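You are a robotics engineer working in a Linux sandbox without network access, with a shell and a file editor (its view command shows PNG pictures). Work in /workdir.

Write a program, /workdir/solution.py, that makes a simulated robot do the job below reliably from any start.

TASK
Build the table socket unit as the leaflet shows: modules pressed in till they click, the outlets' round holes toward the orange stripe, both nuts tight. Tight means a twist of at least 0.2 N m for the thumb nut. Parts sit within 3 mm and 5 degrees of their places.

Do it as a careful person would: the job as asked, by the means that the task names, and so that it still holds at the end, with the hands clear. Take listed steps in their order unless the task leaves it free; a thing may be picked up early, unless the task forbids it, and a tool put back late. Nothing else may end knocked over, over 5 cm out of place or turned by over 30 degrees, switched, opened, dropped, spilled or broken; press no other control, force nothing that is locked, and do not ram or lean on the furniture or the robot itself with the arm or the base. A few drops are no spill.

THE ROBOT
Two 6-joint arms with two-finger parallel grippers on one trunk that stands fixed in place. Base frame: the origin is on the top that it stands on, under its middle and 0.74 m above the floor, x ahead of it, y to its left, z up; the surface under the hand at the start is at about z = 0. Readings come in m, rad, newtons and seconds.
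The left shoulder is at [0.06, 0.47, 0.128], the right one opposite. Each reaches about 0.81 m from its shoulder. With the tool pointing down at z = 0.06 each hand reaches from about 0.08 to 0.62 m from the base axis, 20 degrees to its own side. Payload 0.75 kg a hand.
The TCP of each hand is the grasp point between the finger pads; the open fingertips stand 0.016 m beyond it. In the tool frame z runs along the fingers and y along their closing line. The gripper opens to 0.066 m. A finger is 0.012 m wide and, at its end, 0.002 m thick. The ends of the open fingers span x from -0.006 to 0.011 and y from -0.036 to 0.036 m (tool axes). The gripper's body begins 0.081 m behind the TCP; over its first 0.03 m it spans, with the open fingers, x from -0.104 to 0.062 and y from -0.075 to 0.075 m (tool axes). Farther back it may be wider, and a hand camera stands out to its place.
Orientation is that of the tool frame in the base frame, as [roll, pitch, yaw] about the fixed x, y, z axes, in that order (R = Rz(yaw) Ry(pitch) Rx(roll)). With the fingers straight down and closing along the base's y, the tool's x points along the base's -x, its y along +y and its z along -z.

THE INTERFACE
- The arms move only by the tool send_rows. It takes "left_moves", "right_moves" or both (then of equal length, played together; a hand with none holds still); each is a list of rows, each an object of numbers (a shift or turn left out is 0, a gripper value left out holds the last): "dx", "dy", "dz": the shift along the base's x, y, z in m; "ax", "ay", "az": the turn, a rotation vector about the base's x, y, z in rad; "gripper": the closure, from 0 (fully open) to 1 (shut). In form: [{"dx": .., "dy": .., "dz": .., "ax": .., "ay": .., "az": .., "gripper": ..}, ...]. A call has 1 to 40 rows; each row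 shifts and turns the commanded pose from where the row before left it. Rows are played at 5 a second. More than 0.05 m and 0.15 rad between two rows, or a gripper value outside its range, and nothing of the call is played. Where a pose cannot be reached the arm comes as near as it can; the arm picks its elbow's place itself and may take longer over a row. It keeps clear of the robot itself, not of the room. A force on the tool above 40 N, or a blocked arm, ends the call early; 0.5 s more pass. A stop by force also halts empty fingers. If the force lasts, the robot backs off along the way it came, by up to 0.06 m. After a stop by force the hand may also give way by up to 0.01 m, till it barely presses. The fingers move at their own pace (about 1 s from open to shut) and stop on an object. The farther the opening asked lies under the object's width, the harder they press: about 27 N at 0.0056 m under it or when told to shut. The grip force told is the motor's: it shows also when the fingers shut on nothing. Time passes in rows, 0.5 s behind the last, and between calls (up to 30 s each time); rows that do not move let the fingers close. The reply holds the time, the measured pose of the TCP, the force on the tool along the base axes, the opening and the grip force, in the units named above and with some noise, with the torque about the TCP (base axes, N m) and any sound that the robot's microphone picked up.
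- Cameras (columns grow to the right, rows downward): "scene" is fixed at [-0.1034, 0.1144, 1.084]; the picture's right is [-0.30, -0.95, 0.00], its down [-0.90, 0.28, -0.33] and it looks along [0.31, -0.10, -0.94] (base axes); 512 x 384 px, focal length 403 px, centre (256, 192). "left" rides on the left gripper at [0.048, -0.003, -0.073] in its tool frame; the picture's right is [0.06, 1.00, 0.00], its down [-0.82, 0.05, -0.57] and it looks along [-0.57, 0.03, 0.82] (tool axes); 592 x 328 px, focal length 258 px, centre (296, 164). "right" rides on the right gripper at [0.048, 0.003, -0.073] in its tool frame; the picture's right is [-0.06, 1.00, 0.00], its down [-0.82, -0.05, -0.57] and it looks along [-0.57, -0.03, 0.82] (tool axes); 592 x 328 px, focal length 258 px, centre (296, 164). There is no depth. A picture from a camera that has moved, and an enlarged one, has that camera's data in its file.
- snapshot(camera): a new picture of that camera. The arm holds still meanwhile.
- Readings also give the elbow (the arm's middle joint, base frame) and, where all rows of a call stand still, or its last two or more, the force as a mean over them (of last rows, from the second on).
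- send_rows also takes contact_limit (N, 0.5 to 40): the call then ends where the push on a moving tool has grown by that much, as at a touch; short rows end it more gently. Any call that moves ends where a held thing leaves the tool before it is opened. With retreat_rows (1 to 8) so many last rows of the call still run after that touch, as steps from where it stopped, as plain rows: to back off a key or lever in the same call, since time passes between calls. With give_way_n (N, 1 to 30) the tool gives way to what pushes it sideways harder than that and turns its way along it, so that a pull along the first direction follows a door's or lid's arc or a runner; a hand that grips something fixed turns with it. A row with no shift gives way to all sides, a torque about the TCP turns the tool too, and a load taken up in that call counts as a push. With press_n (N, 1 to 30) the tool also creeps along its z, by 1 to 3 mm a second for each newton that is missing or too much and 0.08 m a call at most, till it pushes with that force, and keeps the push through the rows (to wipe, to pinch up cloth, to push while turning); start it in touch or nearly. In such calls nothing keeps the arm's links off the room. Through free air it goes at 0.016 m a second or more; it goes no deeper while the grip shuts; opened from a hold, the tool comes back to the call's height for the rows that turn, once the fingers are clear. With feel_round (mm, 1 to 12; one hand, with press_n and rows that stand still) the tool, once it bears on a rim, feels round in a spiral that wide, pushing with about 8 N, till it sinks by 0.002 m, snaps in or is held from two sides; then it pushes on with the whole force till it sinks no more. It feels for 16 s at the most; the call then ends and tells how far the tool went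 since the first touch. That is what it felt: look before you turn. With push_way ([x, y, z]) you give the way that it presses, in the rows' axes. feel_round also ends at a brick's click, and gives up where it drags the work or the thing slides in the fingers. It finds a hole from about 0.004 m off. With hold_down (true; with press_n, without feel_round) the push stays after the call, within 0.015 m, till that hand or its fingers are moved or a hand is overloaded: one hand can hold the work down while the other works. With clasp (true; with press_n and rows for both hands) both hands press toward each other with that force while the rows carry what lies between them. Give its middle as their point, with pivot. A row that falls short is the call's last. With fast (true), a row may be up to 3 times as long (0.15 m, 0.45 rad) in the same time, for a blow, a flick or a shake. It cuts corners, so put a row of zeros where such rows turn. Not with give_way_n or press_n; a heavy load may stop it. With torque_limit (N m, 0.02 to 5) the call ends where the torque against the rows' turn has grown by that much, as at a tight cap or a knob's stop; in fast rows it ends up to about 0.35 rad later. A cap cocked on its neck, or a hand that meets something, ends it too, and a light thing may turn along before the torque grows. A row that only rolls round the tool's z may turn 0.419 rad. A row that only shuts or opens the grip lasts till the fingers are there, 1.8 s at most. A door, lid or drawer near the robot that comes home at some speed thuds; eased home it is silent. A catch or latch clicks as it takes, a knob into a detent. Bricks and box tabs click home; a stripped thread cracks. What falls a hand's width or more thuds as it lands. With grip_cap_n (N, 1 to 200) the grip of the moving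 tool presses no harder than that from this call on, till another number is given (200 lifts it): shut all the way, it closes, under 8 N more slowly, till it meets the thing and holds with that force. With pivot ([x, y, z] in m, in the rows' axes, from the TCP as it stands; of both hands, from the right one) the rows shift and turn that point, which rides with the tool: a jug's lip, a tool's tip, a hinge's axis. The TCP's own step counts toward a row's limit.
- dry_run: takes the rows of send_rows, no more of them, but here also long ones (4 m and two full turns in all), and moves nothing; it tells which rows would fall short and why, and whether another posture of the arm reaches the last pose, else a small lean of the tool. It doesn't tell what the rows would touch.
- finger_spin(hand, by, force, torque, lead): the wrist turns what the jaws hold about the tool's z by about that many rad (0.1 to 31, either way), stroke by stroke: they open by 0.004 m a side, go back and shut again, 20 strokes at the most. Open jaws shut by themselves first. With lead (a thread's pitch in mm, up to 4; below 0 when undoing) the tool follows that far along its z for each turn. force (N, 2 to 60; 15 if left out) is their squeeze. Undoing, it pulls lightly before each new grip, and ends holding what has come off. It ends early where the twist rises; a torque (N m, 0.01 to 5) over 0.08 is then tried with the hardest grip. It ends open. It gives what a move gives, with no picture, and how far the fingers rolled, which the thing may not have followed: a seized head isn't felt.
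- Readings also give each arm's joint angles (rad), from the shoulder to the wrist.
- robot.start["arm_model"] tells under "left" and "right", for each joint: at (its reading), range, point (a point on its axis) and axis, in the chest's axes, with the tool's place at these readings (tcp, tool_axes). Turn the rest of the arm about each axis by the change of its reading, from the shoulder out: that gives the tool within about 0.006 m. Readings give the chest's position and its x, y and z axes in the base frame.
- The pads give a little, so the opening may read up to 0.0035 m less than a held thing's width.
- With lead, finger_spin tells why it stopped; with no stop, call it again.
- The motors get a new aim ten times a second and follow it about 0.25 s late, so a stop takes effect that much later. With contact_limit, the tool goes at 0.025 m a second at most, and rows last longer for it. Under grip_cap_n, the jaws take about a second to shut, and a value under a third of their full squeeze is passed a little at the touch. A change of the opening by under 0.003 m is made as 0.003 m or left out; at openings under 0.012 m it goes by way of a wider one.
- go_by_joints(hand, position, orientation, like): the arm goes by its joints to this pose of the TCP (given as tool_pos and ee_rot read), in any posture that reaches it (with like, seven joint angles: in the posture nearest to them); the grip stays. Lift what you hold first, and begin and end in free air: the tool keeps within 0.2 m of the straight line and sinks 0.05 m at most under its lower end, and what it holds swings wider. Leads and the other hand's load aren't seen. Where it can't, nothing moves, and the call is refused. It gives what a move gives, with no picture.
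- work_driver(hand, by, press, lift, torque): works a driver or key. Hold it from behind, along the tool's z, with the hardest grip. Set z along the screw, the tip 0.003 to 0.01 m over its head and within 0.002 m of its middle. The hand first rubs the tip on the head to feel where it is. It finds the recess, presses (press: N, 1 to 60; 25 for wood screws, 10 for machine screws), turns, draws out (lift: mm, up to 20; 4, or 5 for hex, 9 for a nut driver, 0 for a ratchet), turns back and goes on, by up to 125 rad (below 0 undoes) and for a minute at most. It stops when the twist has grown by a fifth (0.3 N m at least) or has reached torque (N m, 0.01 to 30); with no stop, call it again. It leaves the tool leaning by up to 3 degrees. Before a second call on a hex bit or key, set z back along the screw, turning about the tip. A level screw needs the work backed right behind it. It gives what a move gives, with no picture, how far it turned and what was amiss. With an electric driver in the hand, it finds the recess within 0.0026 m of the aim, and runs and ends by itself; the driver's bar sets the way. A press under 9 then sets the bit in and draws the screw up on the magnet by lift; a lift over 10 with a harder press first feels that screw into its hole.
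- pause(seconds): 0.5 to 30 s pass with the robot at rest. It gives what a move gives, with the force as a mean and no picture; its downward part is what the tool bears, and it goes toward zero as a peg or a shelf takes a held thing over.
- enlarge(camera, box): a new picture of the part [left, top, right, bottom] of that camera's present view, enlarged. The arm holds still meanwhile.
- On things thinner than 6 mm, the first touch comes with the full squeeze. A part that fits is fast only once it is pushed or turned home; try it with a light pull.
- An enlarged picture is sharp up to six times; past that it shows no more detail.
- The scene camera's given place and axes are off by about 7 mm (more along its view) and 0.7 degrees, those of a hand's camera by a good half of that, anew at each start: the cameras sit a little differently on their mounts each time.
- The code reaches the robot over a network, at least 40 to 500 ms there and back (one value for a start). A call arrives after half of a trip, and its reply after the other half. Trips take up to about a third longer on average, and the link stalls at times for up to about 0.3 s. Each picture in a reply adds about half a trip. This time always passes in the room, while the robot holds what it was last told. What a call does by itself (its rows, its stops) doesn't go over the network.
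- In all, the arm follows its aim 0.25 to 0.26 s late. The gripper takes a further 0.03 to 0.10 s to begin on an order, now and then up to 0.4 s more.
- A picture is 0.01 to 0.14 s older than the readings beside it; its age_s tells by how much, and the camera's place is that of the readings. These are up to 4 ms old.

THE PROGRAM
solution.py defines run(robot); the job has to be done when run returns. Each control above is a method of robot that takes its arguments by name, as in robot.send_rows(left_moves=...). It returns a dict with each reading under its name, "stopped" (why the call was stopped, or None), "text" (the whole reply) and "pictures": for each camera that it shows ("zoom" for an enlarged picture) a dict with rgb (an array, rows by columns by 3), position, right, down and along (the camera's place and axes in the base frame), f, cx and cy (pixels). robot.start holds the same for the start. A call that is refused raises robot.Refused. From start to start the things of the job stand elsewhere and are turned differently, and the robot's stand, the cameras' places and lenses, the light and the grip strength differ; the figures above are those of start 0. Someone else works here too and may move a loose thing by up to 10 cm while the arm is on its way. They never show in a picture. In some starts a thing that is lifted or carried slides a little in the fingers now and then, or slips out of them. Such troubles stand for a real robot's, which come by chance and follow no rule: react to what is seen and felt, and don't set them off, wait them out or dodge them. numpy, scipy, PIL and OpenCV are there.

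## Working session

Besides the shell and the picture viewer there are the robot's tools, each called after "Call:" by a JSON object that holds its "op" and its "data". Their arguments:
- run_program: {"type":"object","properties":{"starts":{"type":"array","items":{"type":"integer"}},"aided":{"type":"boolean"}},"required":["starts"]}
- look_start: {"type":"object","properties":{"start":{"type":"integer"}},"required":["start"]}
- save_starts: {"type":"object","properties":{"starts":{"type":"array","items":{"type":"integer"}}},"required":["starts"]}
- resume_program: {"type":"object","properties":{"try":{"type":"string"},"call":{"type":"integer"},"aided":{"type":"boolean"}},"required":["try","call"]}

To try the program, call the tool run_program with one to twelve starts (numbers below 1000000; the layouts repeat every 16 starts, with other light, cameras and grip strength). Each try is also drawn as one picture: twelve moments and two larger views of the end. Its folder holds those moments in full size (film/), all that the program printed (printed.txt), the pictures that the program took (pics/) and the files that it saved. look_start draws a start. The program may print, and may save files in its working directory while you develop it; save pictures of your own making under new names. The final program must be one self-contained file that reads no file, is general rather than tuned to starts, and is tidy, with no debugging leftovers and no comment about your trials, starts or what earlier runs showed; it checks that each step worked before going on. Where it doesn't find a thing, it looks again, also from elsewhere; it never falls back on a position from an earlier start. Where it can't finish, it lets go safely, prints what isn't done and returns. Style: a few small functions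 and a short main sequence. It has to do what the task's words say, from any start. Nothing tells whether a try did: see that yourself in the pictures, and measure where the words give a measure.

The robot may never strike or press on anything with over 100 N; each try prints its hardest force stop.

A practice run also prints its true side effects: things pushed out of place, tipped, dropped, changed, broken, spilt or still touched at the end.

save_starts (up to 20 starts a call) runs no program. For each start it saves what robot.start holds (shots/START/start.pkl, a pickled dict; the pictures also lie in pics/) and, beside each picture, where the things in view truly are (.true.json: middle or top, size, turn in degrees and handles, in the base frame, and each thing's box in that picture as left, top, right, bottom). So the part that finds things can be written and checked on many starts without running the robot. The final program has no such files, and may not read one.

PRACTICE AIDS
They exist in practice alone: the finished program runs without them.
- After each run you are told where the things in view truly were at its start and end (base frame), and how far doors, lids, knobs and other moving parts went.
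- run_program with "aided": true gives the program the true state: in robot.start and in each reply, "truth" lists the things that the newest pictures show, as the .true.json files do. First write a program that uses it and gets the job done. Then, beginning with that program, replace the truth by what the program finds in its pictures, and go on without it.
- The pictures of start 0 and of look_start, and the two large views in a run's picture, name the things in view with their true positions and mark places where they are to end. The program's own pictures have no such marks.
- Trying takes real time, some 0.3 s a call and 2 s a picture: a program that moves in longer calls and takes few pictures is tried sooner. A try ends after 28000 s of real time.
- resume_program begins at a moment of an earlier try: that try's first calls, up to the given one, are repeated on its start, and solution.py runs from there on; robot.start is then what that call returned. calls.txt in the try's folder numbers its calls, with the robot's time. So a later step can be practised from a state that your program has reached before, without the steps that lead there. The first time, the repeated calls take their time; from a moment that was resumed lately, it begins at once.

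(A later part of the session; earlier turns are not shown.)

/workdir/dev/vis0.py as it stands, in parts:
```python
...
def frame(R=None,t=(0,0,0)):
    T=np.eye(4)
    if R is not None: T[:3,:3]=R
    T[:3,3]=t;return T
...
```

View /workdir/dev/a.png

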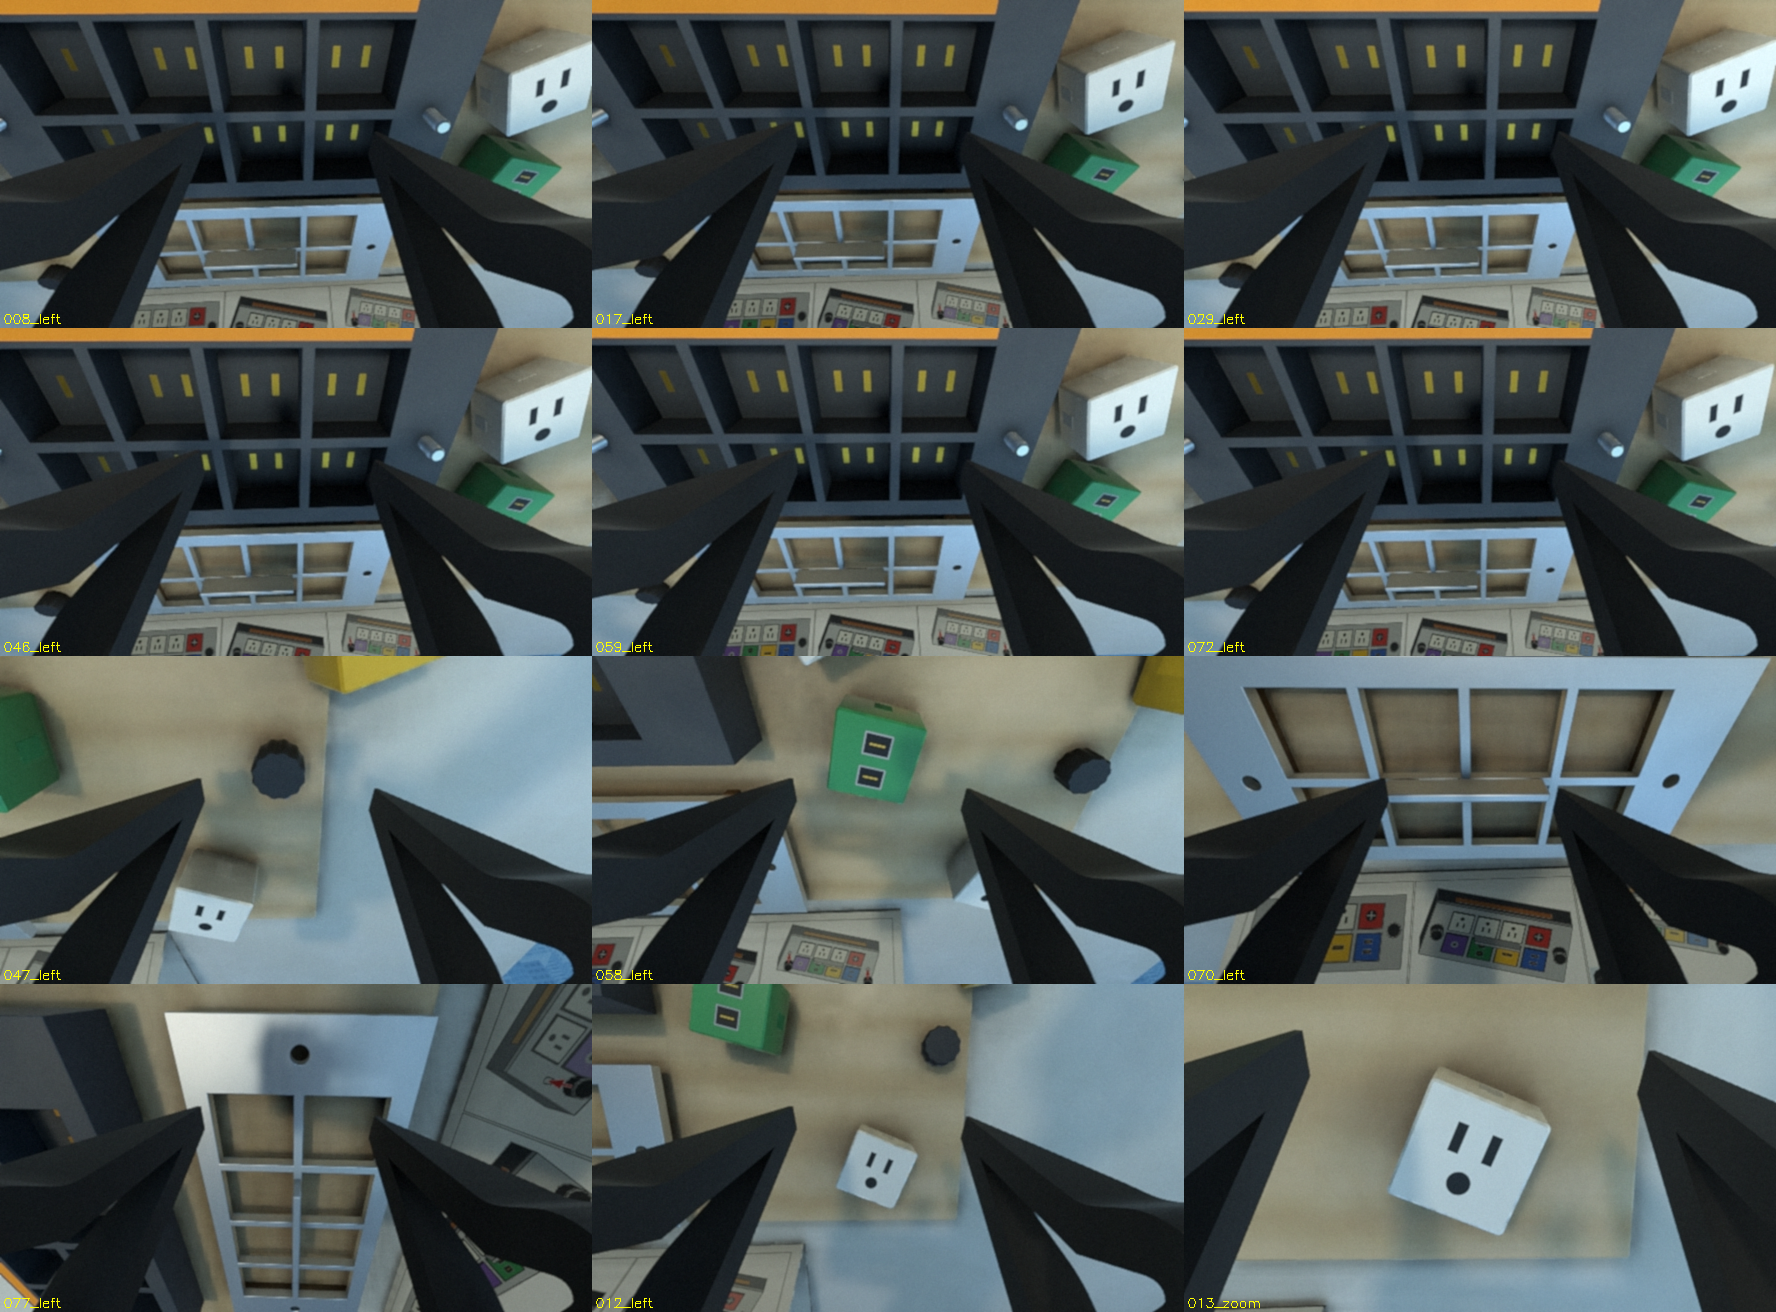

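```bash
mkdir -p /workdir/src && cd /workdir/src && cat > a_base.py <<'EOF'
"""Builds the table socket unit: eight modules, the face plate and two thumb nuts.

Poses are 4 x 4 matrices in the base frame. A part's own frame lies in the middle of its top,
with z up. Every part is measured with the hand cameras right before it is taken or put in.
"""
from itertools import product

import cv2
import numpy as np
from numpy import pi, radians
from numpy.linalg import inv, norm
from scipy.optimize import least_squares
from scipy.spatial.transform import Rotation

MM = 1e-3
RANDOM = np.random.default_rng(0)


class Trouble(Exception):
    """A step did not work out."""


# ---------------------------------------------------------------- poses

def shift(x=0.0, y=0.0, z=0.0):
    return pose_of([x, y, z, 0, 0, 0])


def turn(x=0.0, y=0.0, z=0.0):
    return pose_of([0, 0, 0, x, y, z])


def pose_of(vector):
    """Pose, or stack of poses, from a shift and a rotation vector."""
    vector = np.array(vector, float)
    pose = np.zeros(vector.shape[:-1] + (4, 4))
    pose[..., :3, :3] = Rotation.from_rotvec(vector[..., 3:]).as_matrix()
    pose[..., :3, 3], pose[..., 3, 3] = vector[..., :3], 1
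    return pose


def vector_of(pose):
    return np.r_[pose[:3, 3], Rotation.from_matrix(pose[:3, :3]).as_rotvec()]


def step_between(start, end):
    """Shift and turn, in base axes, that lead from one pose to another."""
    return np.r_[end[:3, 3] - start[:3, 3], vector_of(end @ inv(start))[3:]]


def apply(pose, points):
    return points @ np.swapaxes(pose[..., :3, :3], -1, -2) + pose[..., None, :3, 3]


def spread(mm, degrees):
    """Uncertainty of a pose along and about its own axes."""
    return np.r_[np.ones(3) * mm * MM, np.ones(3) * radians(degrees)]


def tilt_of(pose):
    return np.arccos(np.clip(pose[2, 2], -1, 1))


DOWN = turn(y=pi)

EOF
cat > b_shapes.py <<'EOF'

# ---------------------------------------------------------------- the kit, in mm

BAYS = [(52 * (column - 1.5), 52 * (0.5 - row)) for row in range(2) for column in range(4)]
LEAFLET = ["charger", "video", "network", "audio", "fuse", "outlet", "outlet", "outlet"]
STUDS = [-122, 122]
SEATED, STUD_TOP, PLATE_TOP = 10, 25, 5          # heights over the housing's top
EITHER, LIGHT, DARK = 0, 1, -1                   # an outline's inside against its outside


def outline(corners, inside=EITHER, step=4, closed=True):
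    """Samples along a polygon: point, tangent (lighter side to its left), whether that counts."""
    corners, rows = np.array(corners, float), []
    for a, b in list(zip(corners, np.roll(corners, -1, 0)))[:None if closed else -1]:
        count = max(1, round(norm(b - a) / step))
        tangent = (b - a) / norm(b - a) * (inside or 1)
        rows += [[*(a + (b - a) * (k + 0.5) / count) * MM, *tangent, abs(inside)] for k in range(count)]
    return np.array(rows)


def rectangle(x, y, z, length, width, inside=EITHER, step=4):
    signs = [(-1, -1), (1, -1), (1, 1), (-1, 1)]
    return outline([(x + i * length / 2, y + j * width / 2, z) for i, j in signs], inside, step)


def circle(x, y, z, diameter, inside=EITHER, count=12):
    radius = diameter / 2 / np.cos(pi / count)
    angles = np.arange(count) * 2 * pi / count
    return outline([(x + radius * np.cos(a), y + radius * np.sin(a), z) for a in angles], inside, 99)


def block(x, y, top, length, width, height):
    """A solid that hides what is behind it, as the map of the cube from -1 to 1 onto it."""
    return shift(x * MM, y * MM, (top - height / 2) * MM) @ np.diag([*np.r_[length, width, height] * MM / 2, 1])


class Shape:
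    """The edges that a thing shows and the solids that it is made of."""

    def __init__(self, edges=(), solids=()):
        self.edges, self.solids = np.vstack([np.zeros((0, 7)), *edges]), list(solids)

    def at(self, pose):
        edges = np.c_[apply(pose, self.edges[:, :3]), self.edges[:, 3:6] @ pose[:3, :3].T, self.edges[:, 6]]
        return Shape([edges], [pose @ solid for solid in self.solids])

    def __add__(self, other):
        return Shape([self.edges, other.edges], self.solids + other.solids)


MARKS = {
    "charger": Shape(rectangle(0, y, 0, 13.5, 5.5, DARK, 3) for y in (-7.8, 7.8)),
    "video": Shape([rectangle(0, 0, 0, 19.5, 6.2, DARK, 2)]),
    "network": Shape(rectangle(0, y, 0, 12.6, 10.3, DARK, 3) for y in (-9, 9)),
    "audio": Shape([circle(0, 0, 0, 14, LIGHT, 16), circle(0, 0, 0, 6.5, DARK)]),
    "fuse": Shape([circle(0, 0, 0, 20.3, DARK, 24)]),
    "outlet": Shape([rectangle(x, 6.3, 0, 3.6, 10.6, DARK, 3) for x in (-6.3, 6.3)] + [circle(0, -9, 0, 8.4, DARK)]),
}
CUBE = Shape([rectangle(0, 0, -0.5, 44, 44), rectangle(0, 0, -35.5, 44, 44, step=7)]
             + [outline([(x, y, -2), (x, y, -34)], step=6, closed=False) for x, y in product((-22, 22), repeat=2)],
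             [block(0, 0, -0.7, 43.6, 43.6, 34.6)])
HOUSING = Shape([rectangle(0, 0, 0, 280, 125, DARK, 7), rectangle(0, -56, 0, 200, 8, LIGHT, 7)]
                + [rectangle(x, y, 0, 46, 46, DARK, 7) for x, y in BAYS]
                + [rectangle(x + side, y, -25.6, 4, 12, LIGHT) for x, y in BAYS for side in (-9, 9)],
                [block(0, y, -0.3, 280, width, 31) for y, width in ((-55.7, 13.4), (0, 6), (55.7, 13.4))]
                + [block(x, 0, -0.3, 39 if abs(x) > 100 else 6, 125, 31) for x in (-120.5, -52, 0, 52, 120.5)])
PLATE = Shape([rectangle(0, 0, 0, 280, 125, step=7)] + [rectangle(x, y, 0, 46, 46, step=7) for x, y in BAYS]
              + [circle(x, 0, 0, 9, DARK) for x in STUDS], [block(0, 0, 21, 90, 5, 21)])
NUT = Shape([circle(0, 0, 0, 26.5, DARK, 24), circle(0, 0, -18, 26.5, DARK, 24)],
            [turn(z=a) @ block(0, 0, -0.3, 24, 9.9, 17.4) for a in np.arange(4) * pi / 4])


def fingertips(opening):
    """The edges of the two fingers that the hand's camera sees, in the tool frame."""
    edges = []
    for side in (-1, 1):
        y = opening / MM / 2
        corners = [(12.35, y + 7.75, -9), (5.1, y + 1.5, 16), (5.1, y, 16), (-5.1, y, 16), (-14.85, y + 2.75, -9)]
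        edges.append(outline(np.array(corners) * [1, side, 1], DARK * side, 1.5, closed=False))
    return Shape(edges)

EOF
cat > c_view.py <<'EOF'

# ---------------------------------------------------------------- seeing

DIRECTIONS = 16
FINGER_HULL = np.array([(6.5, -1, 17.5), (6.5, 3, 17.5), (-6.5, -1, 17.5), (17, 11, -20), (17, 90, -20),
                        (-45, 90, -80), (-45, 8, -80)]) * MM


class View:
    """A picture of a hand's camera, with its pose and the part that the fingers leave free."""

    def __init__(self, picture, camera, tool, opening):
        self.rgb, self.camera, self.tool = picture["rgb"], camera, tool
        self.focal, self.centre = picture["f"], np.array([picture["cx"], picture["cy"]]) - 0.5
        self.size = np.array(self.rgb.shape[1::-1])
        self.smooth = cv2.GaussianBlur(self.rgb.astype(np.float32), (0, 0), 0.8)
        self.free = np.zeros(self.rgb.shape[:2], np.uint8)
        self.free[3:-3, 3:-3] = 1
        for side in (-1, 1) if opening is not None else ():
            hull = self.pixels(apply(tool, (FINGER_HULL + [0, opening / 2, 0]) * [1, side, 1]))
            cv2.fillConvexPoly(self.free, cv2.convexHull(hull.astype(np.int32)), 0)
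        self.distances = self.edge_distances()

    def edge_distances(self):
        """Distance to the nearest edge for each direction: with its light side, then regardless."""
        image = np.sqrt(cv2.GaussianBlur(self.smooth, (0, 0), 0.7) + 4)
        slopes = [cv2.Sobel(image, cv2.CV_32F, *order) for order in ((1, 0), (0, 1))]
        channel = np.hypot(*slopes).argmax(2)[..., None]
        dx, dy = (np.take_along_axis(slope, channel, 2)[..., 0] for slope in slopes)
        edge = cv2.Canny((dx * 100).astype(np.int16), (dy * 100).astype(np.int16), 50, 90, L2gradient=True) > 0
        direction = np.arctan2(dy, dx) / (2 * pi) * DIRECTIONS
        near = [edge & (abs((direction - k + DIRECTIONS / 2) % DIRECTIONS - DIRECTIONS / 2) < 1)
                for k in range(DIRECTIONS)]
        maps = np.array([cv2.distanceTransform(np.uint8(~found), cv2.DIST_L2, 3) for found in near])
        return np.concatenate([maps, np.minimum(maps, np.roll(maps, DIRECTIONS // 2, 0))])

    def pixels(self, points):
        local = apply(inv(self.camera), points)
        return local[..., :2] / np.maximum(local[..., 2:], MM) * self.focal + self.centre

    def on_level(self, pixels, height):
        """Where the rays through these pixels come down to a height."""
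        rays = np.c_[(pixels - self.centre) / self.focal, np.ones(len(pixels))] @ self.camera[:3, :3].T
        return self.camera[:3, 3] + rays * (height - self.camera[2, 3]) / np.minimum(rays[:, 2:], -0.01)

    def index(self, pixels):
        column, row = np.moveaxis(np.clip(pixels + 0.5, 0, self.size - 1).astype(int), -1, 0)
        return row, column

    def project(self, poses, edges):
        """Pixels of edge samples, and their normals toward the lighter side."""
        local = inv(self.camera) @ poses
        points = apply(local, edges[:, :3])
        tangents = edges[:, 3:6] @ np.swapaxes(local[..., :3, :3], -1, -2)
        flat = points[..., :2] / np.maximum(points[..., 2:], MM)
        along = tangents[..., :2] - flat * tangents[..., 2:]
        return flat * self.focal + self.centre, along[..., ::-1] * [1, -1]

    def visible(self, pose, shape, solids=()):
        """The edge samples that neither the fingers, nor the thing itself, nor other solids hide."""
        points = apply(pose, shape.edges[:, :3])
        seen = self.free[self.index(self.pixels(points))] > 0
        for solid in [pose @ own for own in shape.solids] + list(solids):
            eye = apply(inv(solid), self.camera[None, :3, 3])
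            rays = apply(inv(solid), points) - eye + 1e-12
            low, high = np.sort([(-1 - eye) / rays, (1 - eye) / rays], 0)
            seen &= low.max(1) > np.minimum(high.min(1), 1)
        return shape.edges[seen]

    def mismatch(self, poses, edges, reach):
        """For each pose, how far the edges lie from like ones in the picture, from 0 to 1."""
        pixels, normals = self.project(poses, edges)
        direction = np.round(np.arctan2(normals[..., 1], normals[..., 0]) / (2 * pi) * DIRECTIONS).astype(int)
        where = self.index(pixels)
        distance = self.distances[(direction % DIRECTIONS + DIRECTIONS * (edges[:, 6] == 0), *where)]
        return np.where(self.free[where], np.minimum(distance / reach, 1), 0.7).mean(-1)

    def match(self, pose, edges, reach):
        """The picture's edge next to each sample: its pixel, its normal and whether there is one."""
        pixels, normals = self.project(pose, edges)
        normals /= norm(normals, axis=1, keepdims=True) + 1e-12
        offsets = np.arange(-reach - 1, reach + 1.1, 0.25)
        line = np.float32(pixels[:, None] + offsets[:, None] * normals[:, None])
        colours = cv2.remap(self.smooth, line[..., 0], line[..., 1], cv2.INTER_LINEAR, borderMode=cv2.BORDER_REPLICATE)
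        slope, offsets = colours[:, 4:] - colours[:, :-4], offsets[2:-2]
        rising = slope.max(2) + slope.min(2) >= 0
        strength = norm(slope, axis=2) * (rising | (edges[:, 6:] == 0))
        best = (strength * np.exp(-0.5 * (offsets / reach) ** 2)).argmax(1)
        weight = np.exp(-0.5 * (offsets - offsets[best, None]) ** 2) * strength ** 4 + 1e-9
        offset = (weight * offsets).sum(1) / weight.sum(1)
        found = (strength[np.arange(len(best)), best] > 4) & (abs(offsets[best]) < reach)
        return pixels + offset[:, None] * normals, normals, found


def search(view, shape, guess, sigma, solids=(), rounds=12, count=300):
    """Cross-entropy search for the pose, near a guess, at which a shape's edges meet the picture's."""
    mean, covariance = np.zeros(6), np.diag(sigma ** 2)
    scale = view.focal / norm(guess[:3, 3] - view.camera[:3, 3])
    for reach in np.geomspace(np.clip(2 * scale * sigma[:3].max(), 4, 16), 2.5, rounds):
        edges = view.visible(guess @ pose_of(mean), shape, solids)
        if len(edges) < 8:
            break
        tries = RANDOM.multivariate_normal(mean, covariance, count)
        tries[0] = mean
        cost = view.mismatch(guess @ pose_of(tries), edges[::1 + len(edges) // 250], reach)
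        best = tries[np.argsort(cost + 0.002 * ((tries / sigma) ** 2).sum(1))[:count // 10]]
        moved, mean = best.mean(0) - mean, best.mean(0)
        covariance = 1.2 * np.cov(best.T) + 0.15 * np.outer(moved, moved) + 0.1 * covariance
    return guess @ pose_of(mean)


def refine(view, shape, pose, guess, sigma, solids=()):
    """Fits a pose to a fraction of a pixel. Also gives the share of the edges that were found."""
    offset, share = vector_of(inv(guess) @ pose) / sigma, 0.0
    for reach in (4, 3, 2, 2):
        edges = view.visible(pose, shape, solids)
        if len(edges) < 8:
            return pose, 0.0
        pixels, normals, found = view.match(pose, edges, reach)

        def misses(x):
            miss = ((view.project(guess @ pose_of(x * sigma), edges)[0] - pixels) * normals).sum(1)[found]
            return np.r_[np.sign(miss) * np.sqrt(np.log1p((5 * miss / reach) ** 2)), x]

        result = least_squares(misses, offset, max_nfev=20)
        offset, share = result.x, (abs(result.fun[:-6]) < 1.4).sum() / len(edges)
        pose = guess @ pose_of(offset * sigma)
    return pose, share


def fit(view, shape, guess, sigma, solids=()):
    return refine(view, shape, search(view, shape, guess, sigma, solids), guess, sigma, solids)

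EOF
cat > d_arm.py <<'EOF'

# ---------------------------------------------------------------- moving

JOINT_LOW = np.array([-2.9, -1.5, 0.3, -2.9, 0.3, -2.9])
JOINT_HIGH = np.array([2.9, 1.35, 2.8, 2.9, 2.1, 2.9])
JOINT_LAG = np.array([2.5, 13, 9.5, 2, 4, 4]) * 1e-3      # how far friction keeps a joint behind its command
FULL_OPENING = 66 * MM
ROW_KEYS = ("dx", "dy", "dz", "ax", "ay", "az")


def camera_pose(picture):
    pose = shift(*picture["position"])
    pose[:3, :3] = Rotation.from_matrix(np.array([picture[k] for k in ("right", "down", "along")]).T).as_matrix()
    return pose


class Arm:
    """One arm with its gripper and camera. Poses in and out are true ones, not the motors' readings."""

    def __init__(self, robot, side):
        self.robot, self.side = robot, side
        model = robot.start["arm_model"][side]
        joints = np.array([*np.array(model["point"])[[1, 3, 5]], model["tcp"]]) + robot.start["chest position"]
        self.shoulder, self.links = joints[0], norm(np.diff(joints, axis=0), axis=1)
        self.zero, self.lag = np.zeros(6), np.zeros(6)
        self.read(robot.start)
        self.mount = inv(self.pose) @ camera_pose(robot.start["pictures"][side])

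    def forward(self, q):
        upper, fore, hand = self.links
        return (shift(*self.shoulder) @ turn(z=q[0]) @ turn(y=q[1]) @ shift(z=upper) @ turn(y=q[2])
                @ pose_of([0, 0, fore, 0, 0, q[3]]) @ turn(y=q[4]) @ pose_of([0, 0, hand, 0, 0, q[5]]))

    def inverse(self, pose):
        """Joint angles for a tool pose, with the elbow up; the arm stretched where it is too far."""
        upper, fore, hand = self.links
        x, y, z = wrist = pose[:3, 3] - hand * pose[:3, 2] - self.shoulder
        elbow = np.arccos(np.clip((wrist @ wrist - upper ** 2 - fore ** 2) / (2 * upper * fore), -1, 1))
        waist = np.arctan2(y, x)
        shoulder = np.arctan2(np.hypot(x, y), z) - np.arctan2(fore * np.sin(elbow), upper + fore * np.cos(elbow))
        rest = inv(turn(z=waist) @ turn(y=shoulder + elbow)) @ pose
        return np.array([waist, shoulder, elbow, np.arctan2(rest[1, 2], rest[0, 2]), tilt_of(rest),
                         np.arctan2(rest[2, 1], -rest[2, 0])])

    def margin(self, pose):
        """How far the joints stay inside their ranges at a pose, in rad; below 0 it is out of reach."""
        q = self.inverse(pose)
        return np.minimum(q - JOINT_LOW, JOINT_HIGH - q).min()

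    def read(self, reply):
        pose = shift(*reply[self.side + "_tool_pos"])
        pose[:3, :3] = Rotation.from_euler("xyz", reply[self.side + "_ee_rot"]).as_matrix()
        self.q, self.opening = self.inverse(pose), reply[self.side + "_width"]
        self.force = np.array(reply[self.side + "_ft_force"])
        return reply

    @property
    def pose(self):
        return self.forward(self.q + self.zero)

    def look(self):
        picture = self.robot.snapshot(camera=self.side)["pictures"][self.side]
        return View(picture, self.pose @ self.mount, self.pose, self.opening)

    def send(self, rows, **options):
        return self.read(self.robot.send_rows(**{self.side + "_moves": rows}, **options))

    def follow(self, path, rest=1, **options):
        """Goes through true joint angles, each command leading its joint by the friction's lag."""
        start, lag = self.q, self.lag
        previous, command, rows = start, self.forward(start + lag), []
        for q in np.array(path) - self.zero:
            lag = np.where(abs(q - previous) > 3e-4, np.sign(q - previous) * JOINT_LAG, lag)
            step = step_between(command, self.forward(q + lag))
            count = int(max(norm(step[:3]) / 0.049, norm(step[3:]) / 0.148)) + 1
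            rows += [dict(zip(ROW_KEYS, (step / count).tolist()))] * count
            previous, command = q, self.forward(q + lag)
        rows += [{}] * rest
        for first in range(0, len(rows), 40):
            reply = self.send(rows[first:first + 40], **options)
            if reply["stopped"]:
                break
        self.lag = np.zeros(6) if reply["stopped"] else np.clip(previous + lag - self.q, -JOINT_LAG, JOINT_LAG)
        return reply

    def line(self, goal, speed=0.1, **options):
        """Moves the tool in a straight line."""
        start = self.pose
        step = vector_of(inv(start) @ goal)
        count = int(max(norm(step[:3]) / speed, norm(step[3:]) / 0.5) * 5) + 1
        return self.follow([self.inverse(start @ pose_of(step * k / count)) for k in range(1, count + 1)], **options)

    def swing(self, goal, floor):
        """Goes by the joints, with the tool kept above a floor."""
        start, end = self.q + self.zero, self.inverse(goal)
        count = int(max(abs(end - start).max() / 0.11, norm(step_between(self.pose, goal)[:3]) / 0.035)) + 1
        poses = [self.forward(q) for q in np.linspace(start, end, count + 1)[1:]]
        return self.follow([self.inverse(shift(z=max(0, floor - p[2, 3])) @ p) for p in poses], rest=2)

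    def grip(self, opening, **options):
        return self.send([{"gripper": float(np.clip(1 - opening / FULL_OPENING, 0, 1))}], **options)

EOF
cat > /workdir/dev/core.py <<'EOF'
import glob,os,pickle,sys
for f in sorted(glob.glob('/workdir/src/[a-y]_*.py')): exec(compile(open(f).read(),f,'exec'))
class Fake:
    def __init__(s,start): s.start=start
def draw(v,T,shape,solids=(),sc=2,col=(0,0,255),im=None,mask=True):
    if im is None:
        rgb=v.rgb.copy()
        im=cv2.resize(rgb,None,fx=sc,fy=sc,interpolation=cv2.INTER_CUBIC)[...,::-1].copy()
        if mask:
            cs,_=cv2.findContours(cv2.resize(v.free,None,fx=sc,fy=sc,interpolation=0),cv2.RETR_LIST,cv2.CHAIN_APPROX_SIMPLE); cv2.drawContours(im,cs,-1,(255,0,255),1)
    if shape is not None:
        e=v.visible(T,shape,solids)
        if len(e):
            px,n,ok=v.match(T,e,2); u=v.project(T,e)[0]; ok&=norm(px-u,axis=1)<1
            for p,o in zip(u,ok): cv2.circle(im,tuple(np.round((p+.5)*sc-.5).astype(int).tolist()),1,(0,255,0) if o else col,-1)
    return im
def tile(ims,cols,out,labels=None):
    h=max(i.shape[0] for i in ims); w=max(i.shape[1] for i in ims); C=np.zeros((-(-len(ims)//cols)*h,cols*w,3),np.uint8)
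    for k,i in enumerate(ims):
        y,x=k//cols*h,k%cols*w; C[y:y+i.shape[0],x:x+i.shape[1]]=i
        if labels: cv2.putText(C,str(labels[k]),(x+3,y+i.shape[0]-6),0,.5,(0,255,255),1)
    cv2.imwrite(out,C)
np.set_printoptions(precision=2,suppress=True,linewidth=170)
def show(T): v=vector_of(T); return np.r_[v[:3]*1e3,np.degrees(v[3:])]
EOF
cd /workdir && cat > dev/t1.py <<'EOF'
exec(open('/workdir/dev/core.py').read())
import time
st=pickle.load(open('shots/1/start.pkl','rb'))
arms={h:Arm(Fake(st),h) for h in ('left','right')}
for h,a in arms.items(): print(a.shoulder,a.links*1e3,a.q,st[h+'_joint angles'],show(a.mount))
L=pickle.load(open('runs/006_start1/log.pkl','rb'))
ims=[];lab=[]
for i,(n,kw,r,t) in enumerate(L):
    if 'left_tool_pos' in r:
        for a in arms.values(): a.read(r)
    if n=='snapshot':
        a=arms[kw['camera']]; p=r['pictures'][a.side]
        v=View(p,a.pose@a.mount,a.pose,a.opening)
        if i<45:
            v0=View(p,a.pose@a.mount,a.pose,None); t0=time.time()
            T,s=fit(v0,fingertips(a.opening),a.pose,spread(3,.35))
            print(i,a.side,a.opening,show(inv(a.pose@a.mount)@camera_pose(p)),show(inv(a.pose)@T),round(s,2),round(time.time()-t0,2))
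            im=draw(v,None,None,sc=1); im=draw(v0,T,fingertips(a.opening),im=im,sc=1); ims.append(im); lab.append(i)
tile(ims,3,'dev/a.png',lab)
EOF
python dev/t1.py
```

```text
[0.06 0.47 0.13] [305.87 300.01 199.73] [-0.98  0.96  0.17 -0.    2.03 -0.97] [0.976, 0.768, 0.0, 0.361, 0.0, 2.03, 0.97] [ 47.78  -3.37 -73.13 -28.21 -26.37  83.71]
[ 0.06 -0.47  0.13] [305.85 300.08 199.82] [ 0.66  0.14  1.22 -0.    1.79  0.66] [0.661, -0.054, 0.0, 1.417, 0.0, 1.792, 0.66] [ 48.4    3.49 -72.7  -26.92 -28.5   90.33]
4 left 0.066 [ 0.56  0.08  0.06  0.18 -0.13 -0.1 ] [-2.33 -3.07 -2.08 -0.03  0.63  0.41] 0.92 0.06
7 left 0.044 [ 0.28  0.04  0.04  0.14 -0.13 -0.05] [-2.28 -3.08 -1.71 -0.    0.23  0.48] 1.0 0.05
10 left 0.026 [ 0.36  0.01  0.07  0.17 -0.16 -0.03] [-2.22 -3.17 -1.39 -0.1  -0.32  0.26] 1.0 0.05
13 left 0.006 [ 0.45  0.11  0.03  0.18 -0.14 -0.02] [-1.76 -3.24 -1.74 -0.18 -1.05 -0.25] 1.0 0.05
16 left 0.0 [ 0.3   0.34  0.19  0.2  -0.19 -0.06] [-0.92 -3.65 -4.49  0.05 -0.71  0.98] 0.48 0.07
24 right 0.066 [-0.17  0.31  0.31 -0.02  0.05 -0.04] [ 0.83  0.46  0.93 -0.08  0.95  0.11] 0.93 0.06
27 right 0.044 [-0.39  0.47  0.41 -0.08  0.04  0.02] [ 0.89  0.37  1.19 -0.19  0.56 -0.11] 1.0 0.05
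30 right 0.026 [-0.35  0.52  0.46 -0.06 -0.02 -0.  ] [ 0.86  0.43  1.71 -0.13  0.05 -0.13] 1.0 0.05
33 right 0.006 [-0.29  0.57  0.49 -0.03  0.06 -0.05] [ 0.82  0.6   2.24  0.22 -0.56  0.72] 1.0 0.05
36 right 0.0 [-0.29  0.62  0.41 -0.03  0.05 -0.06] [ 3.08  1.08 -3.55  0.14 -0.85 -1.07] 0.58 0.07
41 left 0.066 [ 0.46 -0.1   0.29  0.11 -0.05  0.07] [-2.36 -3.05 -1.99 -0.05  0.61  0.41] 0.92 0.05
44 left 0.066 [ 0.06 -0.24 -0.07 -0.06  0.07 -0.16] [-2.35 -3.04 -1.99 -0.1   0.58  0.47] 0.93 0.06
```

View /workdir/dev/a.png

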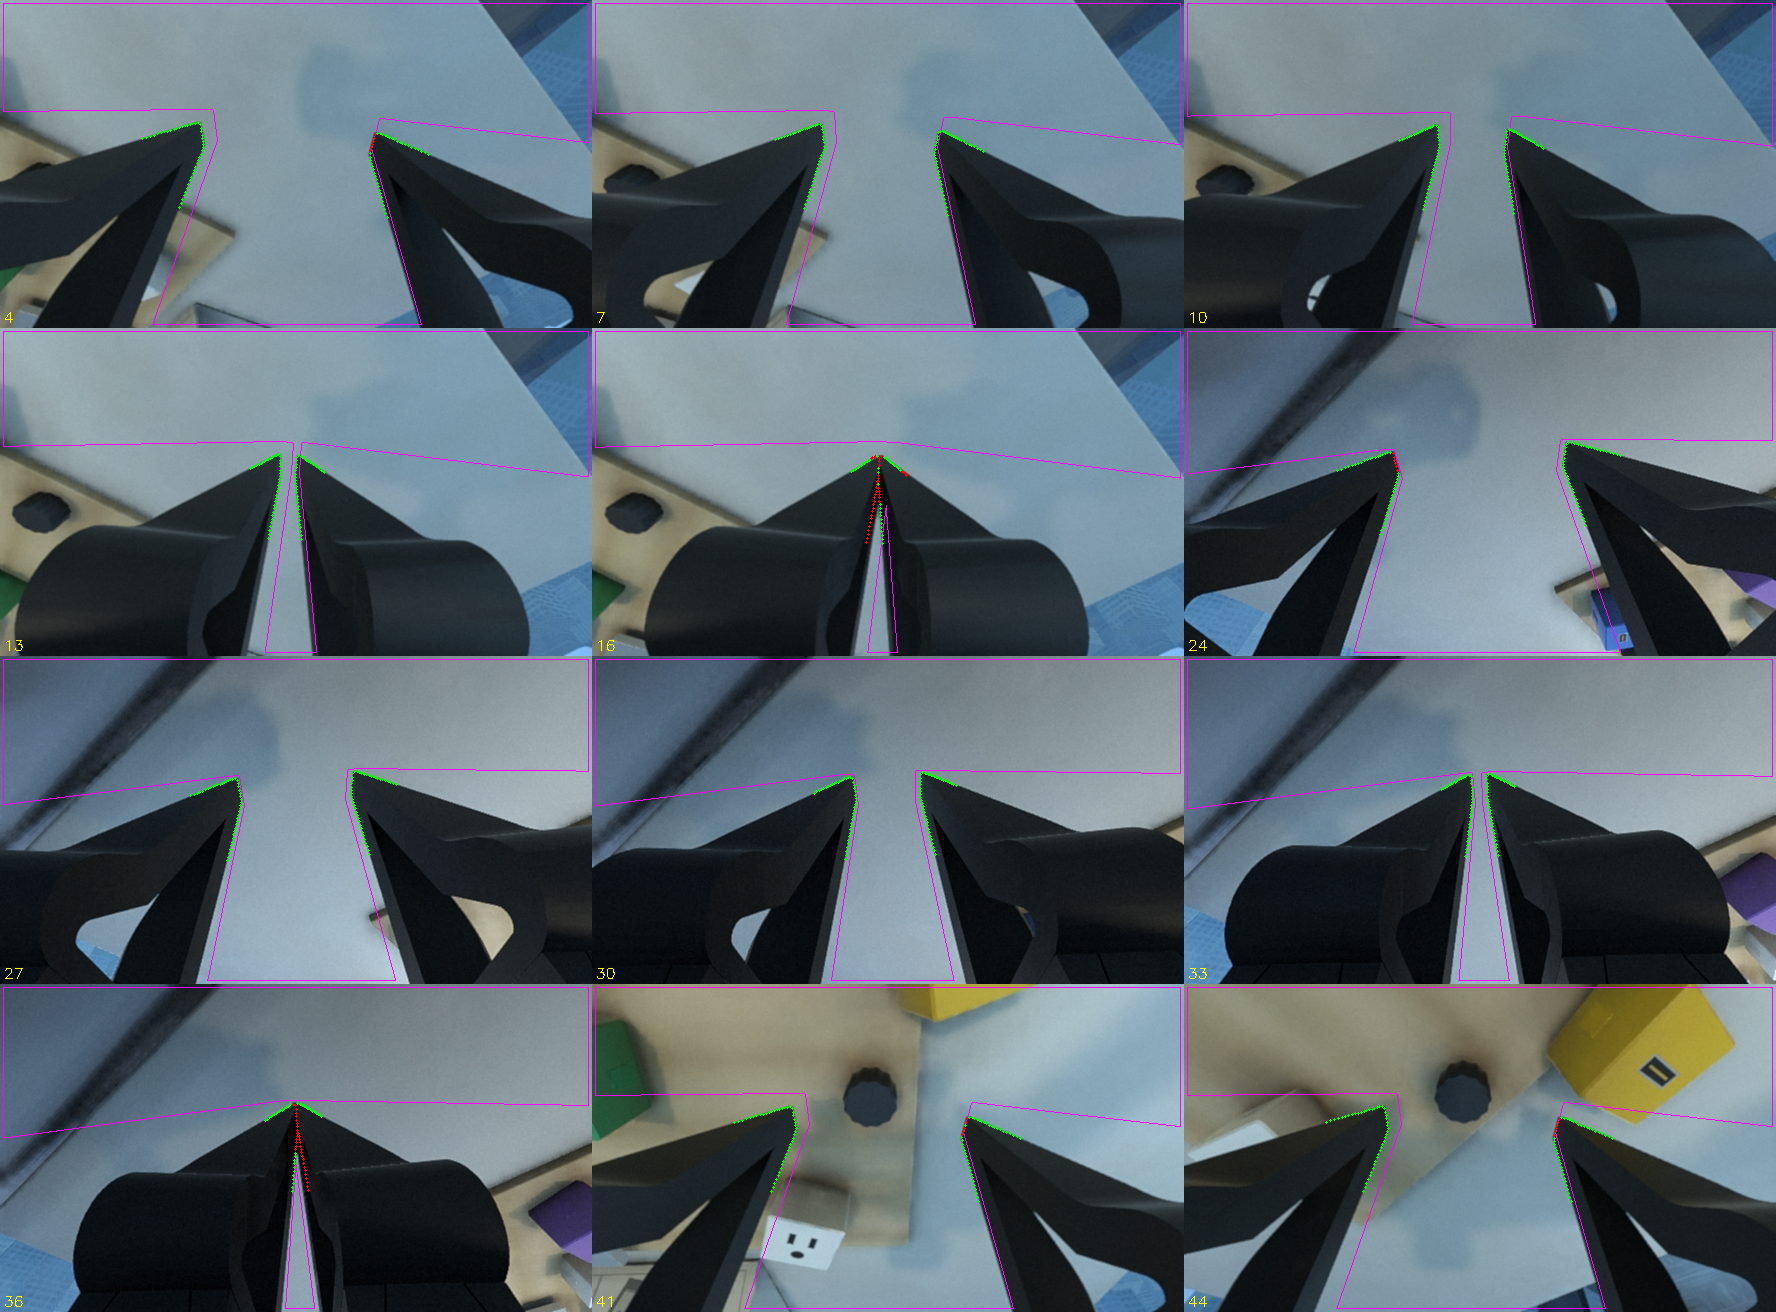

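```bash
cd /workdir && cat > dev/t2.py <<'EOF'
exec(open('/workdir/dev/core.py').read())
st=pickle.load(open('shots/1/start.pkl','rb'))
arms={h:Arm(Fake(st),h) for h in ('left','right')}
L=pickle.load(open('runs/005_start1/log.pkl','rb'))
for i,(n,kw,r,t) in enumerate(L[:70]):
    if 'left_tool_pos' in r:
        for a in arms.values(): a.read(r)
        rows=kw.get('left_moves') or kw.get('right_moves') or []
        desc=(n,len(rows),sum(1 for x in rows if not any(x.get(k) for k in ROW_KEYS)))
        if i<14: print('   ',desc,r['left_tool_pos'],r['left_ee_rot'],r['right_tool_pos'],r['right_ee_rot'])
    if n=='snapshot':
        a=arms[kw['camera']]; p=r['pictures'][a.side]
        print(i,desc,show(inv(a.pose)@camera_pose(p)@inv(a.mount)))
EOF
python dev/t2.py; sed -n 1,12p runs/007_start1/printed.txt; tail -30 runs/008_start0/solution.py; head -50 runs/008_start0/printed.txt
```

```text
    ('send_rows', 4, 0) [0.2488, 0.0576, 0.1161] [3.128, -0.005, 3.14] [0.3239, -0.2651, 0.2931] [-3.133, -0.009, 3.142]
1 ('send_rows', 4, 0) [0.32 0.64 0.46 0.06 0.04 0.08]
    ('send_rows', 4, 4) [0.2486, 0.0586, 0.1154] [3.13, -0.004, 3.14] [0.3239, -0.2651, 0.2931] [-3.133, -0.009, 3.142]
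    ('send_rows', 4, 4) [0.2485, 0.0588, 0.1156] [3.13, -0.004, 3.14] [0.3239, -0.2651, 0.2931] [-3.133, -0.009, 3.142]
    ('send_rows', 4, 4) [0.2485, 0.0589, 0.1157] [3.13, -0.004, 3.14] [0.3239, -0.2651, 0.2931] [-3.133, -0.009, 3.142]
    ('send_rows', 4, 4) [0.2485, 0.059, 0.1158] [3.13, -0.004, 3.14] [0.3239, -0.2651, 0.2931] [-3.133, -0.009, 3.142]
6 ('send_rows', 4, 4) [0.14 0.34 0.01 0.04 0.03 0.06]
    ('send_rows', 3, 0) [0.2719, 0.0619, 0.1253] [-3.138, 0.004, -3.137] [0.3239, -0.2651, 0.2931] [-3.133, -0.009, 3.142]
    ('send_rows', 3, 0) [0.2501, 0.061, 0.1162] [3.129, -0.004, -3.141] [0.3239, -0.2651, 0.2931] [-3.133, -0.009, 3.142]
9 ('send_rows', 3, 0) [-0.04  0.76  0.12  0.06  0.04  0.09]
    ('send_rows', 5, 5) [0.25, 0.0611, 0.1164] [3.129, -0.004, -3.141] [0.3239, -0.2651, 0.2931] [-3.133, -0.009, 3.142]
11 ('send_rows', 5, 5) [-0.05  0.79  0.11  0.07  0.03  0.04]
    ('send_rows', 3, 0) [0.2235, 0.0611, 0.117] [3.129, -0.002, -3.141] [0.3239, -0.2651, 0.2931] [-3.133, -0.009, 3.142]
    ('send_rows', 3, 0) [0.2465, 0.0638, 0.124] [-3.138, 0.005, -3.136] [0.3239, -0.2651, 0.2931] [-3.133, -0.009, 3.142]
14 ('send_rows', 3, 0) [-0.02  0.37 -0.02  0.03  0.09  0.08]
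16 ('send_rows', 5, 5) [ 0.06  0.35 -0.03  0.05  0.08  0.08]
19 ('send_rows', 3, 0) [-0.11  0.07 -0.1   0.01  0.11 -0.01]
21 ('send_rows', 5, 5) [-0.03  0.22 -0.12  0.04  0.1   0.  ]
24 ('send_rows', 3, 0) [ 0.32  0.68 -0.11  0.12  0.06  0.09]
26 ('send_rows', 5, 5) [ 0.31  0.47 -0.13  0.02  0.11  0.09]
29 ('send_rows', 3, 0) [ 0.17  0.28  0.18  0.01  0.09 -0.  ]
31 ('send_rows', 5, 5) [ 0.18  0.32 -0.22  0.09  0.1  -0.01]
34 ('send_rows', 3, 0) [-0.04  0.44 -0.1   0.01  0.09  0.1 ]
36 ('send_rows', 5, 5) [-0.12  0.24 -0.05  0.03  0.08  0.1 ]
39 ('send_rows', 3, 0) [0.22 0.23 0.3  0.07 0.14 0.07]
42 ('send_rows', 3, 0) [-0.14  0.37 -0.09  0.01  0.12  0.01]
45 ('send_rows', 3, 0) [-0.02  0.42  0.15  0.08  0.05  0.05]
48 ('send_rows', 3, 0) [ 0.21  0.07 -0.13  0.09  0.13  0.17]
51 ('send_rows', 3, 0) [-0.1   0.27  0.03  0.02  0.13  0.1 ]
54 ('send_rows', 3, 0) [ 0.01  0.28 -0.15  0.01  0.05  0.05]
58 ('send_rows', 13, 0) [ 0.11  0.59  0.09  0.06  0.09 -0.01]
62 ('send_rows', 13, 0) [ 0.27  0.25 -0.27  0.01  0.11  0.06]
66 ('send_rows', 13, 0) [0.16 0.5  0.02 0.07 0.11 0.08]
69 ('send_rows', 8, 0) [-0.61  0.18  0.06 -0.01  0.01 -0.04]
def pose(r,h): return np.array(r[h+'_tool_pos']),Rot.from_euler('xyz',r[h+'_ee_rot'])
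CMD={}
def mv(robot,h,d,rv=(0,0,0),wait=0,n=None,**kw):
    r=call(robot,'send_rows',**{h+'_moves':rows(d,rv,n)+[{}]*wait},**kw)
    CMD[h]=(CMD[h][0]+d,Rot.from_rotvec(rv)*CMD[h][1]); return r
def to(robot,h,p,R,**kw):
    return mv(robot,h,np.array(p)-CMD[h][0],(R*CMD[h][1].inv()).as_rotvec(),**kw)
def run(robot):
    f=open('o.txt','w')
    np.set_printoptions(linewidth=200,suppress=True,precision=1)
    for h in ('left','right'): CMD[h]=pose(robot.start,h)
    h='left'
    def rep(tag,r):
        p,R=pose(r,h); print(tag,(p-CMD[h][0])*1e3,(R*CMD[h][1].inv()).as_rotvec()*1e3,r[h+'_ft_force'],file=f)
    r=to(robot,h,[0.42,0.47,0.13],down(),wait=3)
    A=np.array
    for k in range(6):
        mv(robot,h,A([0,-.015,0]),n=2); rep('y2',mv(robot,h,A([0,.015,0]),n=2,wait=2))
    for k in range(6):
        mv(robot,h,A([0,-.015,0]),n=2); rep('y10',mv(robot,h,A([0,.015,0]),n=10,wait=2))
    for k in range(6):
        rep('onecall',call(robot,'send_rows',left_moves=rows([0,-.015,0],[0,0,0],2)+[{}]+rows([0,.015,0],[0,0,0],2)+[{}]*2))
    for k in range(8): rep('tiny',mv(robot,h,A([0,1e-5,0]),n=1,wait=1))
    for k in range(10): rep('.3',mv(robot,h,A([0,3e-4,0]),n=1,wait=1))
    for k in range(6):
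        mv(robot,h,A([0,-.015,0]),n=2); rep('lim',mv(robot,h,A([0,.015,0]),n=2,wait=2,contact_limit=20))
    for k in range(6):
        mv(robot,h,A([0,0,.025]),n=2); rep('z',mv(robot,h,A([0,0,-.025]),n=4,wait=2))
    for k in range(8): rep('z2',mv(robot,h,A([0,0,-.002]),n=1,wait=1))
    f.close()
```

```bash
cd /workdir && cat runs/008_start0/o.txt; cat runs/008_start0/calls.txt | head -8
```

```text
y2 [-0.8 -0.6  2.8] [-1.6 -2.  -0.6] [0.2, 0.4, 1.3]
y2 [-0.6 -0.9  2. ] [-1.6 -2.  -0.6] [0.4, -0.6, 1.9]
y2 [-1.1 -0.9  1.9] [-1.6 -0.   1.6] [-0.7, 0.1, -0.1]
y2 [-0.9 -0.2  1.5] [-1.6 -0.   1.6] [-1.1, -1.0, 0.6]
y2 [-0.9  0.2  1.5] [-1.6 -0.   1.6] [-0.8, -0.1, 0.7]
y2 [-0.9 -0.6  1.3] [-1.6 -0.   0.6] [-0.3, -0.8, 0.5]
y10 [-1.  -0.6  1.1] [-3.6  2.   0.6] [0.7, -0.4, 0.2]
y10 [-1.  -0.6  0.8] [-3.6  2.   0.6] [0.1, -0.3, 0.1]
y10 [-1.2 -0.9  0.8] [-3.6  2.   1.6] [-1.0, -0.8, -0.3]
y10 [-1.1 -0.5  0.8] [-3.6  2.   1.6] [0.0, -0.3, 0.5]
y10 [-1.2 -1.2  0.3] [-0.4  2.   0.6] [1.4, 0.2, 0.8]
y10 [-1.2 -1.5  0.2] [-0.4  2.   0.6] [1.2, -0.3, 1.2]
onecall [-1.1 -0.7 -0.2] [-0.4  2.   0.6] [-0.3, 0.2, 0.6]
onecall [-1.1 -1.2 -0.3] [-0.4  2.   0.6] [0.5, -0.6, 0.8]
onecall [-1.1 -1.1 -0.3] [-0.4  2.   0.6] [1.1, -0.1, -0.7]
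onecall [-1.1 -1.  -0.3] [-0.4  2.   0.6] [-0.3, -0.1, 0.1]
onecall [-1.2 -0.2 -0.3] [-0.4  2.   0.6] [1.1, -0.7, -0.5]
onecall [-1.2 -0.5 -0.2] [-0.4  2.   0.6] [0.8, -0.9, 0.2]
tiny [-1.2 -0.5 -0.3] [-0.4  2.   0.6] [0.4, 0.8, 1.4]
tiny [-1.3 -0.5 -0.3] [-0.4  2.   0.6] [0.7, -1.1, 0.7]
tiny [-1.3 -0.5 -0.4] [-0.4  2.   0.6] [0.7, -0.6, -0.5]
tiny [-1.3 -0.4 -0.4] [-0.4  2.   0.6] [0.6, 0.3, 1.3]
tiny [-1.3 -0.5 -0.5] [-0.4  2.   0.6] [0.8, 0.0, 0.4]
tiny [-1.3 -0.5 -0.5] [-0.4  2.   0.6] [-0.9, -0.5, 0.7]
tiny [-1.3 -0.5 -0.5] [-0.4  2.   0.6] [0.5, -0.5, 0.8]
tiny [-1.4 -0.5 -0.6] [-0.4  2.   0.6] [0.2, 0.7, 0.0]
.3 [-1.4 -0.4 -0.6] [-0.4  2.   0.6] [0.4, -0.1, -0.2]
.3 [-1.3 -0.7 -0.5] [-0.4  2.   0.6] [-0.9, -0.3, -0.6]
.3 [-1.3 -1.  -0.5] [-0.4  2.   0.6] [-1.1, -0.4, -0.2]
.3 [-1.2 -1.3 -0.5] [-0.4  2.   0.6] [0.3, 0.7, 0.2]
.3 [-1.3 -1.5 -0.8] [-0.4  2.   0.6] [-0.3, -0.1, 0.3]
.3 [-1.3 -1.4 -0.8] [-0.4 -0.   0.6] [0.4, 0.7, -0.8]
.3 [-1.2 -1.1 -0.5] [-0.4 -0.   0.6] [-0.4, -0.7, -0.4]
.3 [-1.2 -1.  -0.5] [-0.4 -0.   0.6] [-1.0, 0.3, 0.0]
.3 [-1.  -1.  -0.5] [-0.4 -0.   0.6] [-1.7, -0.1, -1.7]
.3 [-1.  -1.2 -0.5] [-0.4 -0.   0.6] [-1.2, 0.0, -0.2]
lim [-0.7 -0.7 -0.2] [-0.4 -0.   0.6] [0.4, -0.4, -0.6]
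lim [-1.  -0.4 -0.4] [-0.4 -0.   0.6] [-1.0, -0.4, 0.2]
lim [-0.8 -1.4 -0.2] [ 0.4 -0.  -0.4] [0.5, 0.0, 0.1]
lim [-0.8 -1.  -0.1] [-0.4  0.  -0.6] [0.2, 0.5, 0.6]
lim [-0.8 -0.7 -0.2] [-0.4  0.  -0.6] [1.2, 0.6, 0.6]
lim [-1.  -1.4 -0.2] [-0.4  0.  -0.6] [-0.9, -0.2, 0.1]
z [-0.3 -0.3  3.6] [-0.6 -7.   0.6] [0.9, -0.1, 1.9]
z [-0.9 -0.2  3.6] [-0.6 -5.  -0.4] [0.6, -0.2, 1.7]
z [-0.5 -0.1  4.4] [-0.6 -7.   0.4] [-1.0, -0.2, 2.0]
z [-0.7 -0.3  3.3] [ 0.6 -5.   0.6] [0.1, 0.6, 1.2]
z [-0.4 -0.2  4.4] [ 0.6 -7.  -0.6] [0.4, -0.1, 1.7]
z [-0.9 -0.1  5.4] [ 0.4 -7.  -0.4] [0.1, 0.7, 1.6]
z2 [-0.4 -0.3  5.1] [ 0.4 -7.  -0.4] [0.9, 0.2, 0.5]
z2 [ 0.1 -0.2  4.7] [ 0.4 -7.  -0.4] [0.7, 0.1, 2.2]
z2 [-0.4 -0.2  5.2] [ 0.4 -7.  -0.4] [0.6, 0.6, 1.6]
z2 [ 0.1 -0.4  4.7] [-0.4 -5.  -0.6] [0.8, 0.8, 0.8]
z2 [-0.5 -0.2  4.7] [ 0.6 -7.   0.4] [-0.3, 0.3, 1.4]
z2 [ 0.2 -0.1  5.1] [ 0.6 -7.   0.4] [0.3, -0.5, 1.2]
z2 [-0.3 -0.1  5.3] [ 0.6 -7.   0.4] [0.9, 0.4, 0.4]
z2 [-0.7 -0.1  4.7] [ 0.6 -5.  -0.4] [0.7, 0.2, 1.5]
1 1.7 s send_rows
2 2.9 s send_rows
3 4.6 s send_rows
4 5.8 s send_rows
5 7.4 s send_rows
6 8.6 s send_rows
7 10.2 s send_rows
8 11.4 s send_rows
```

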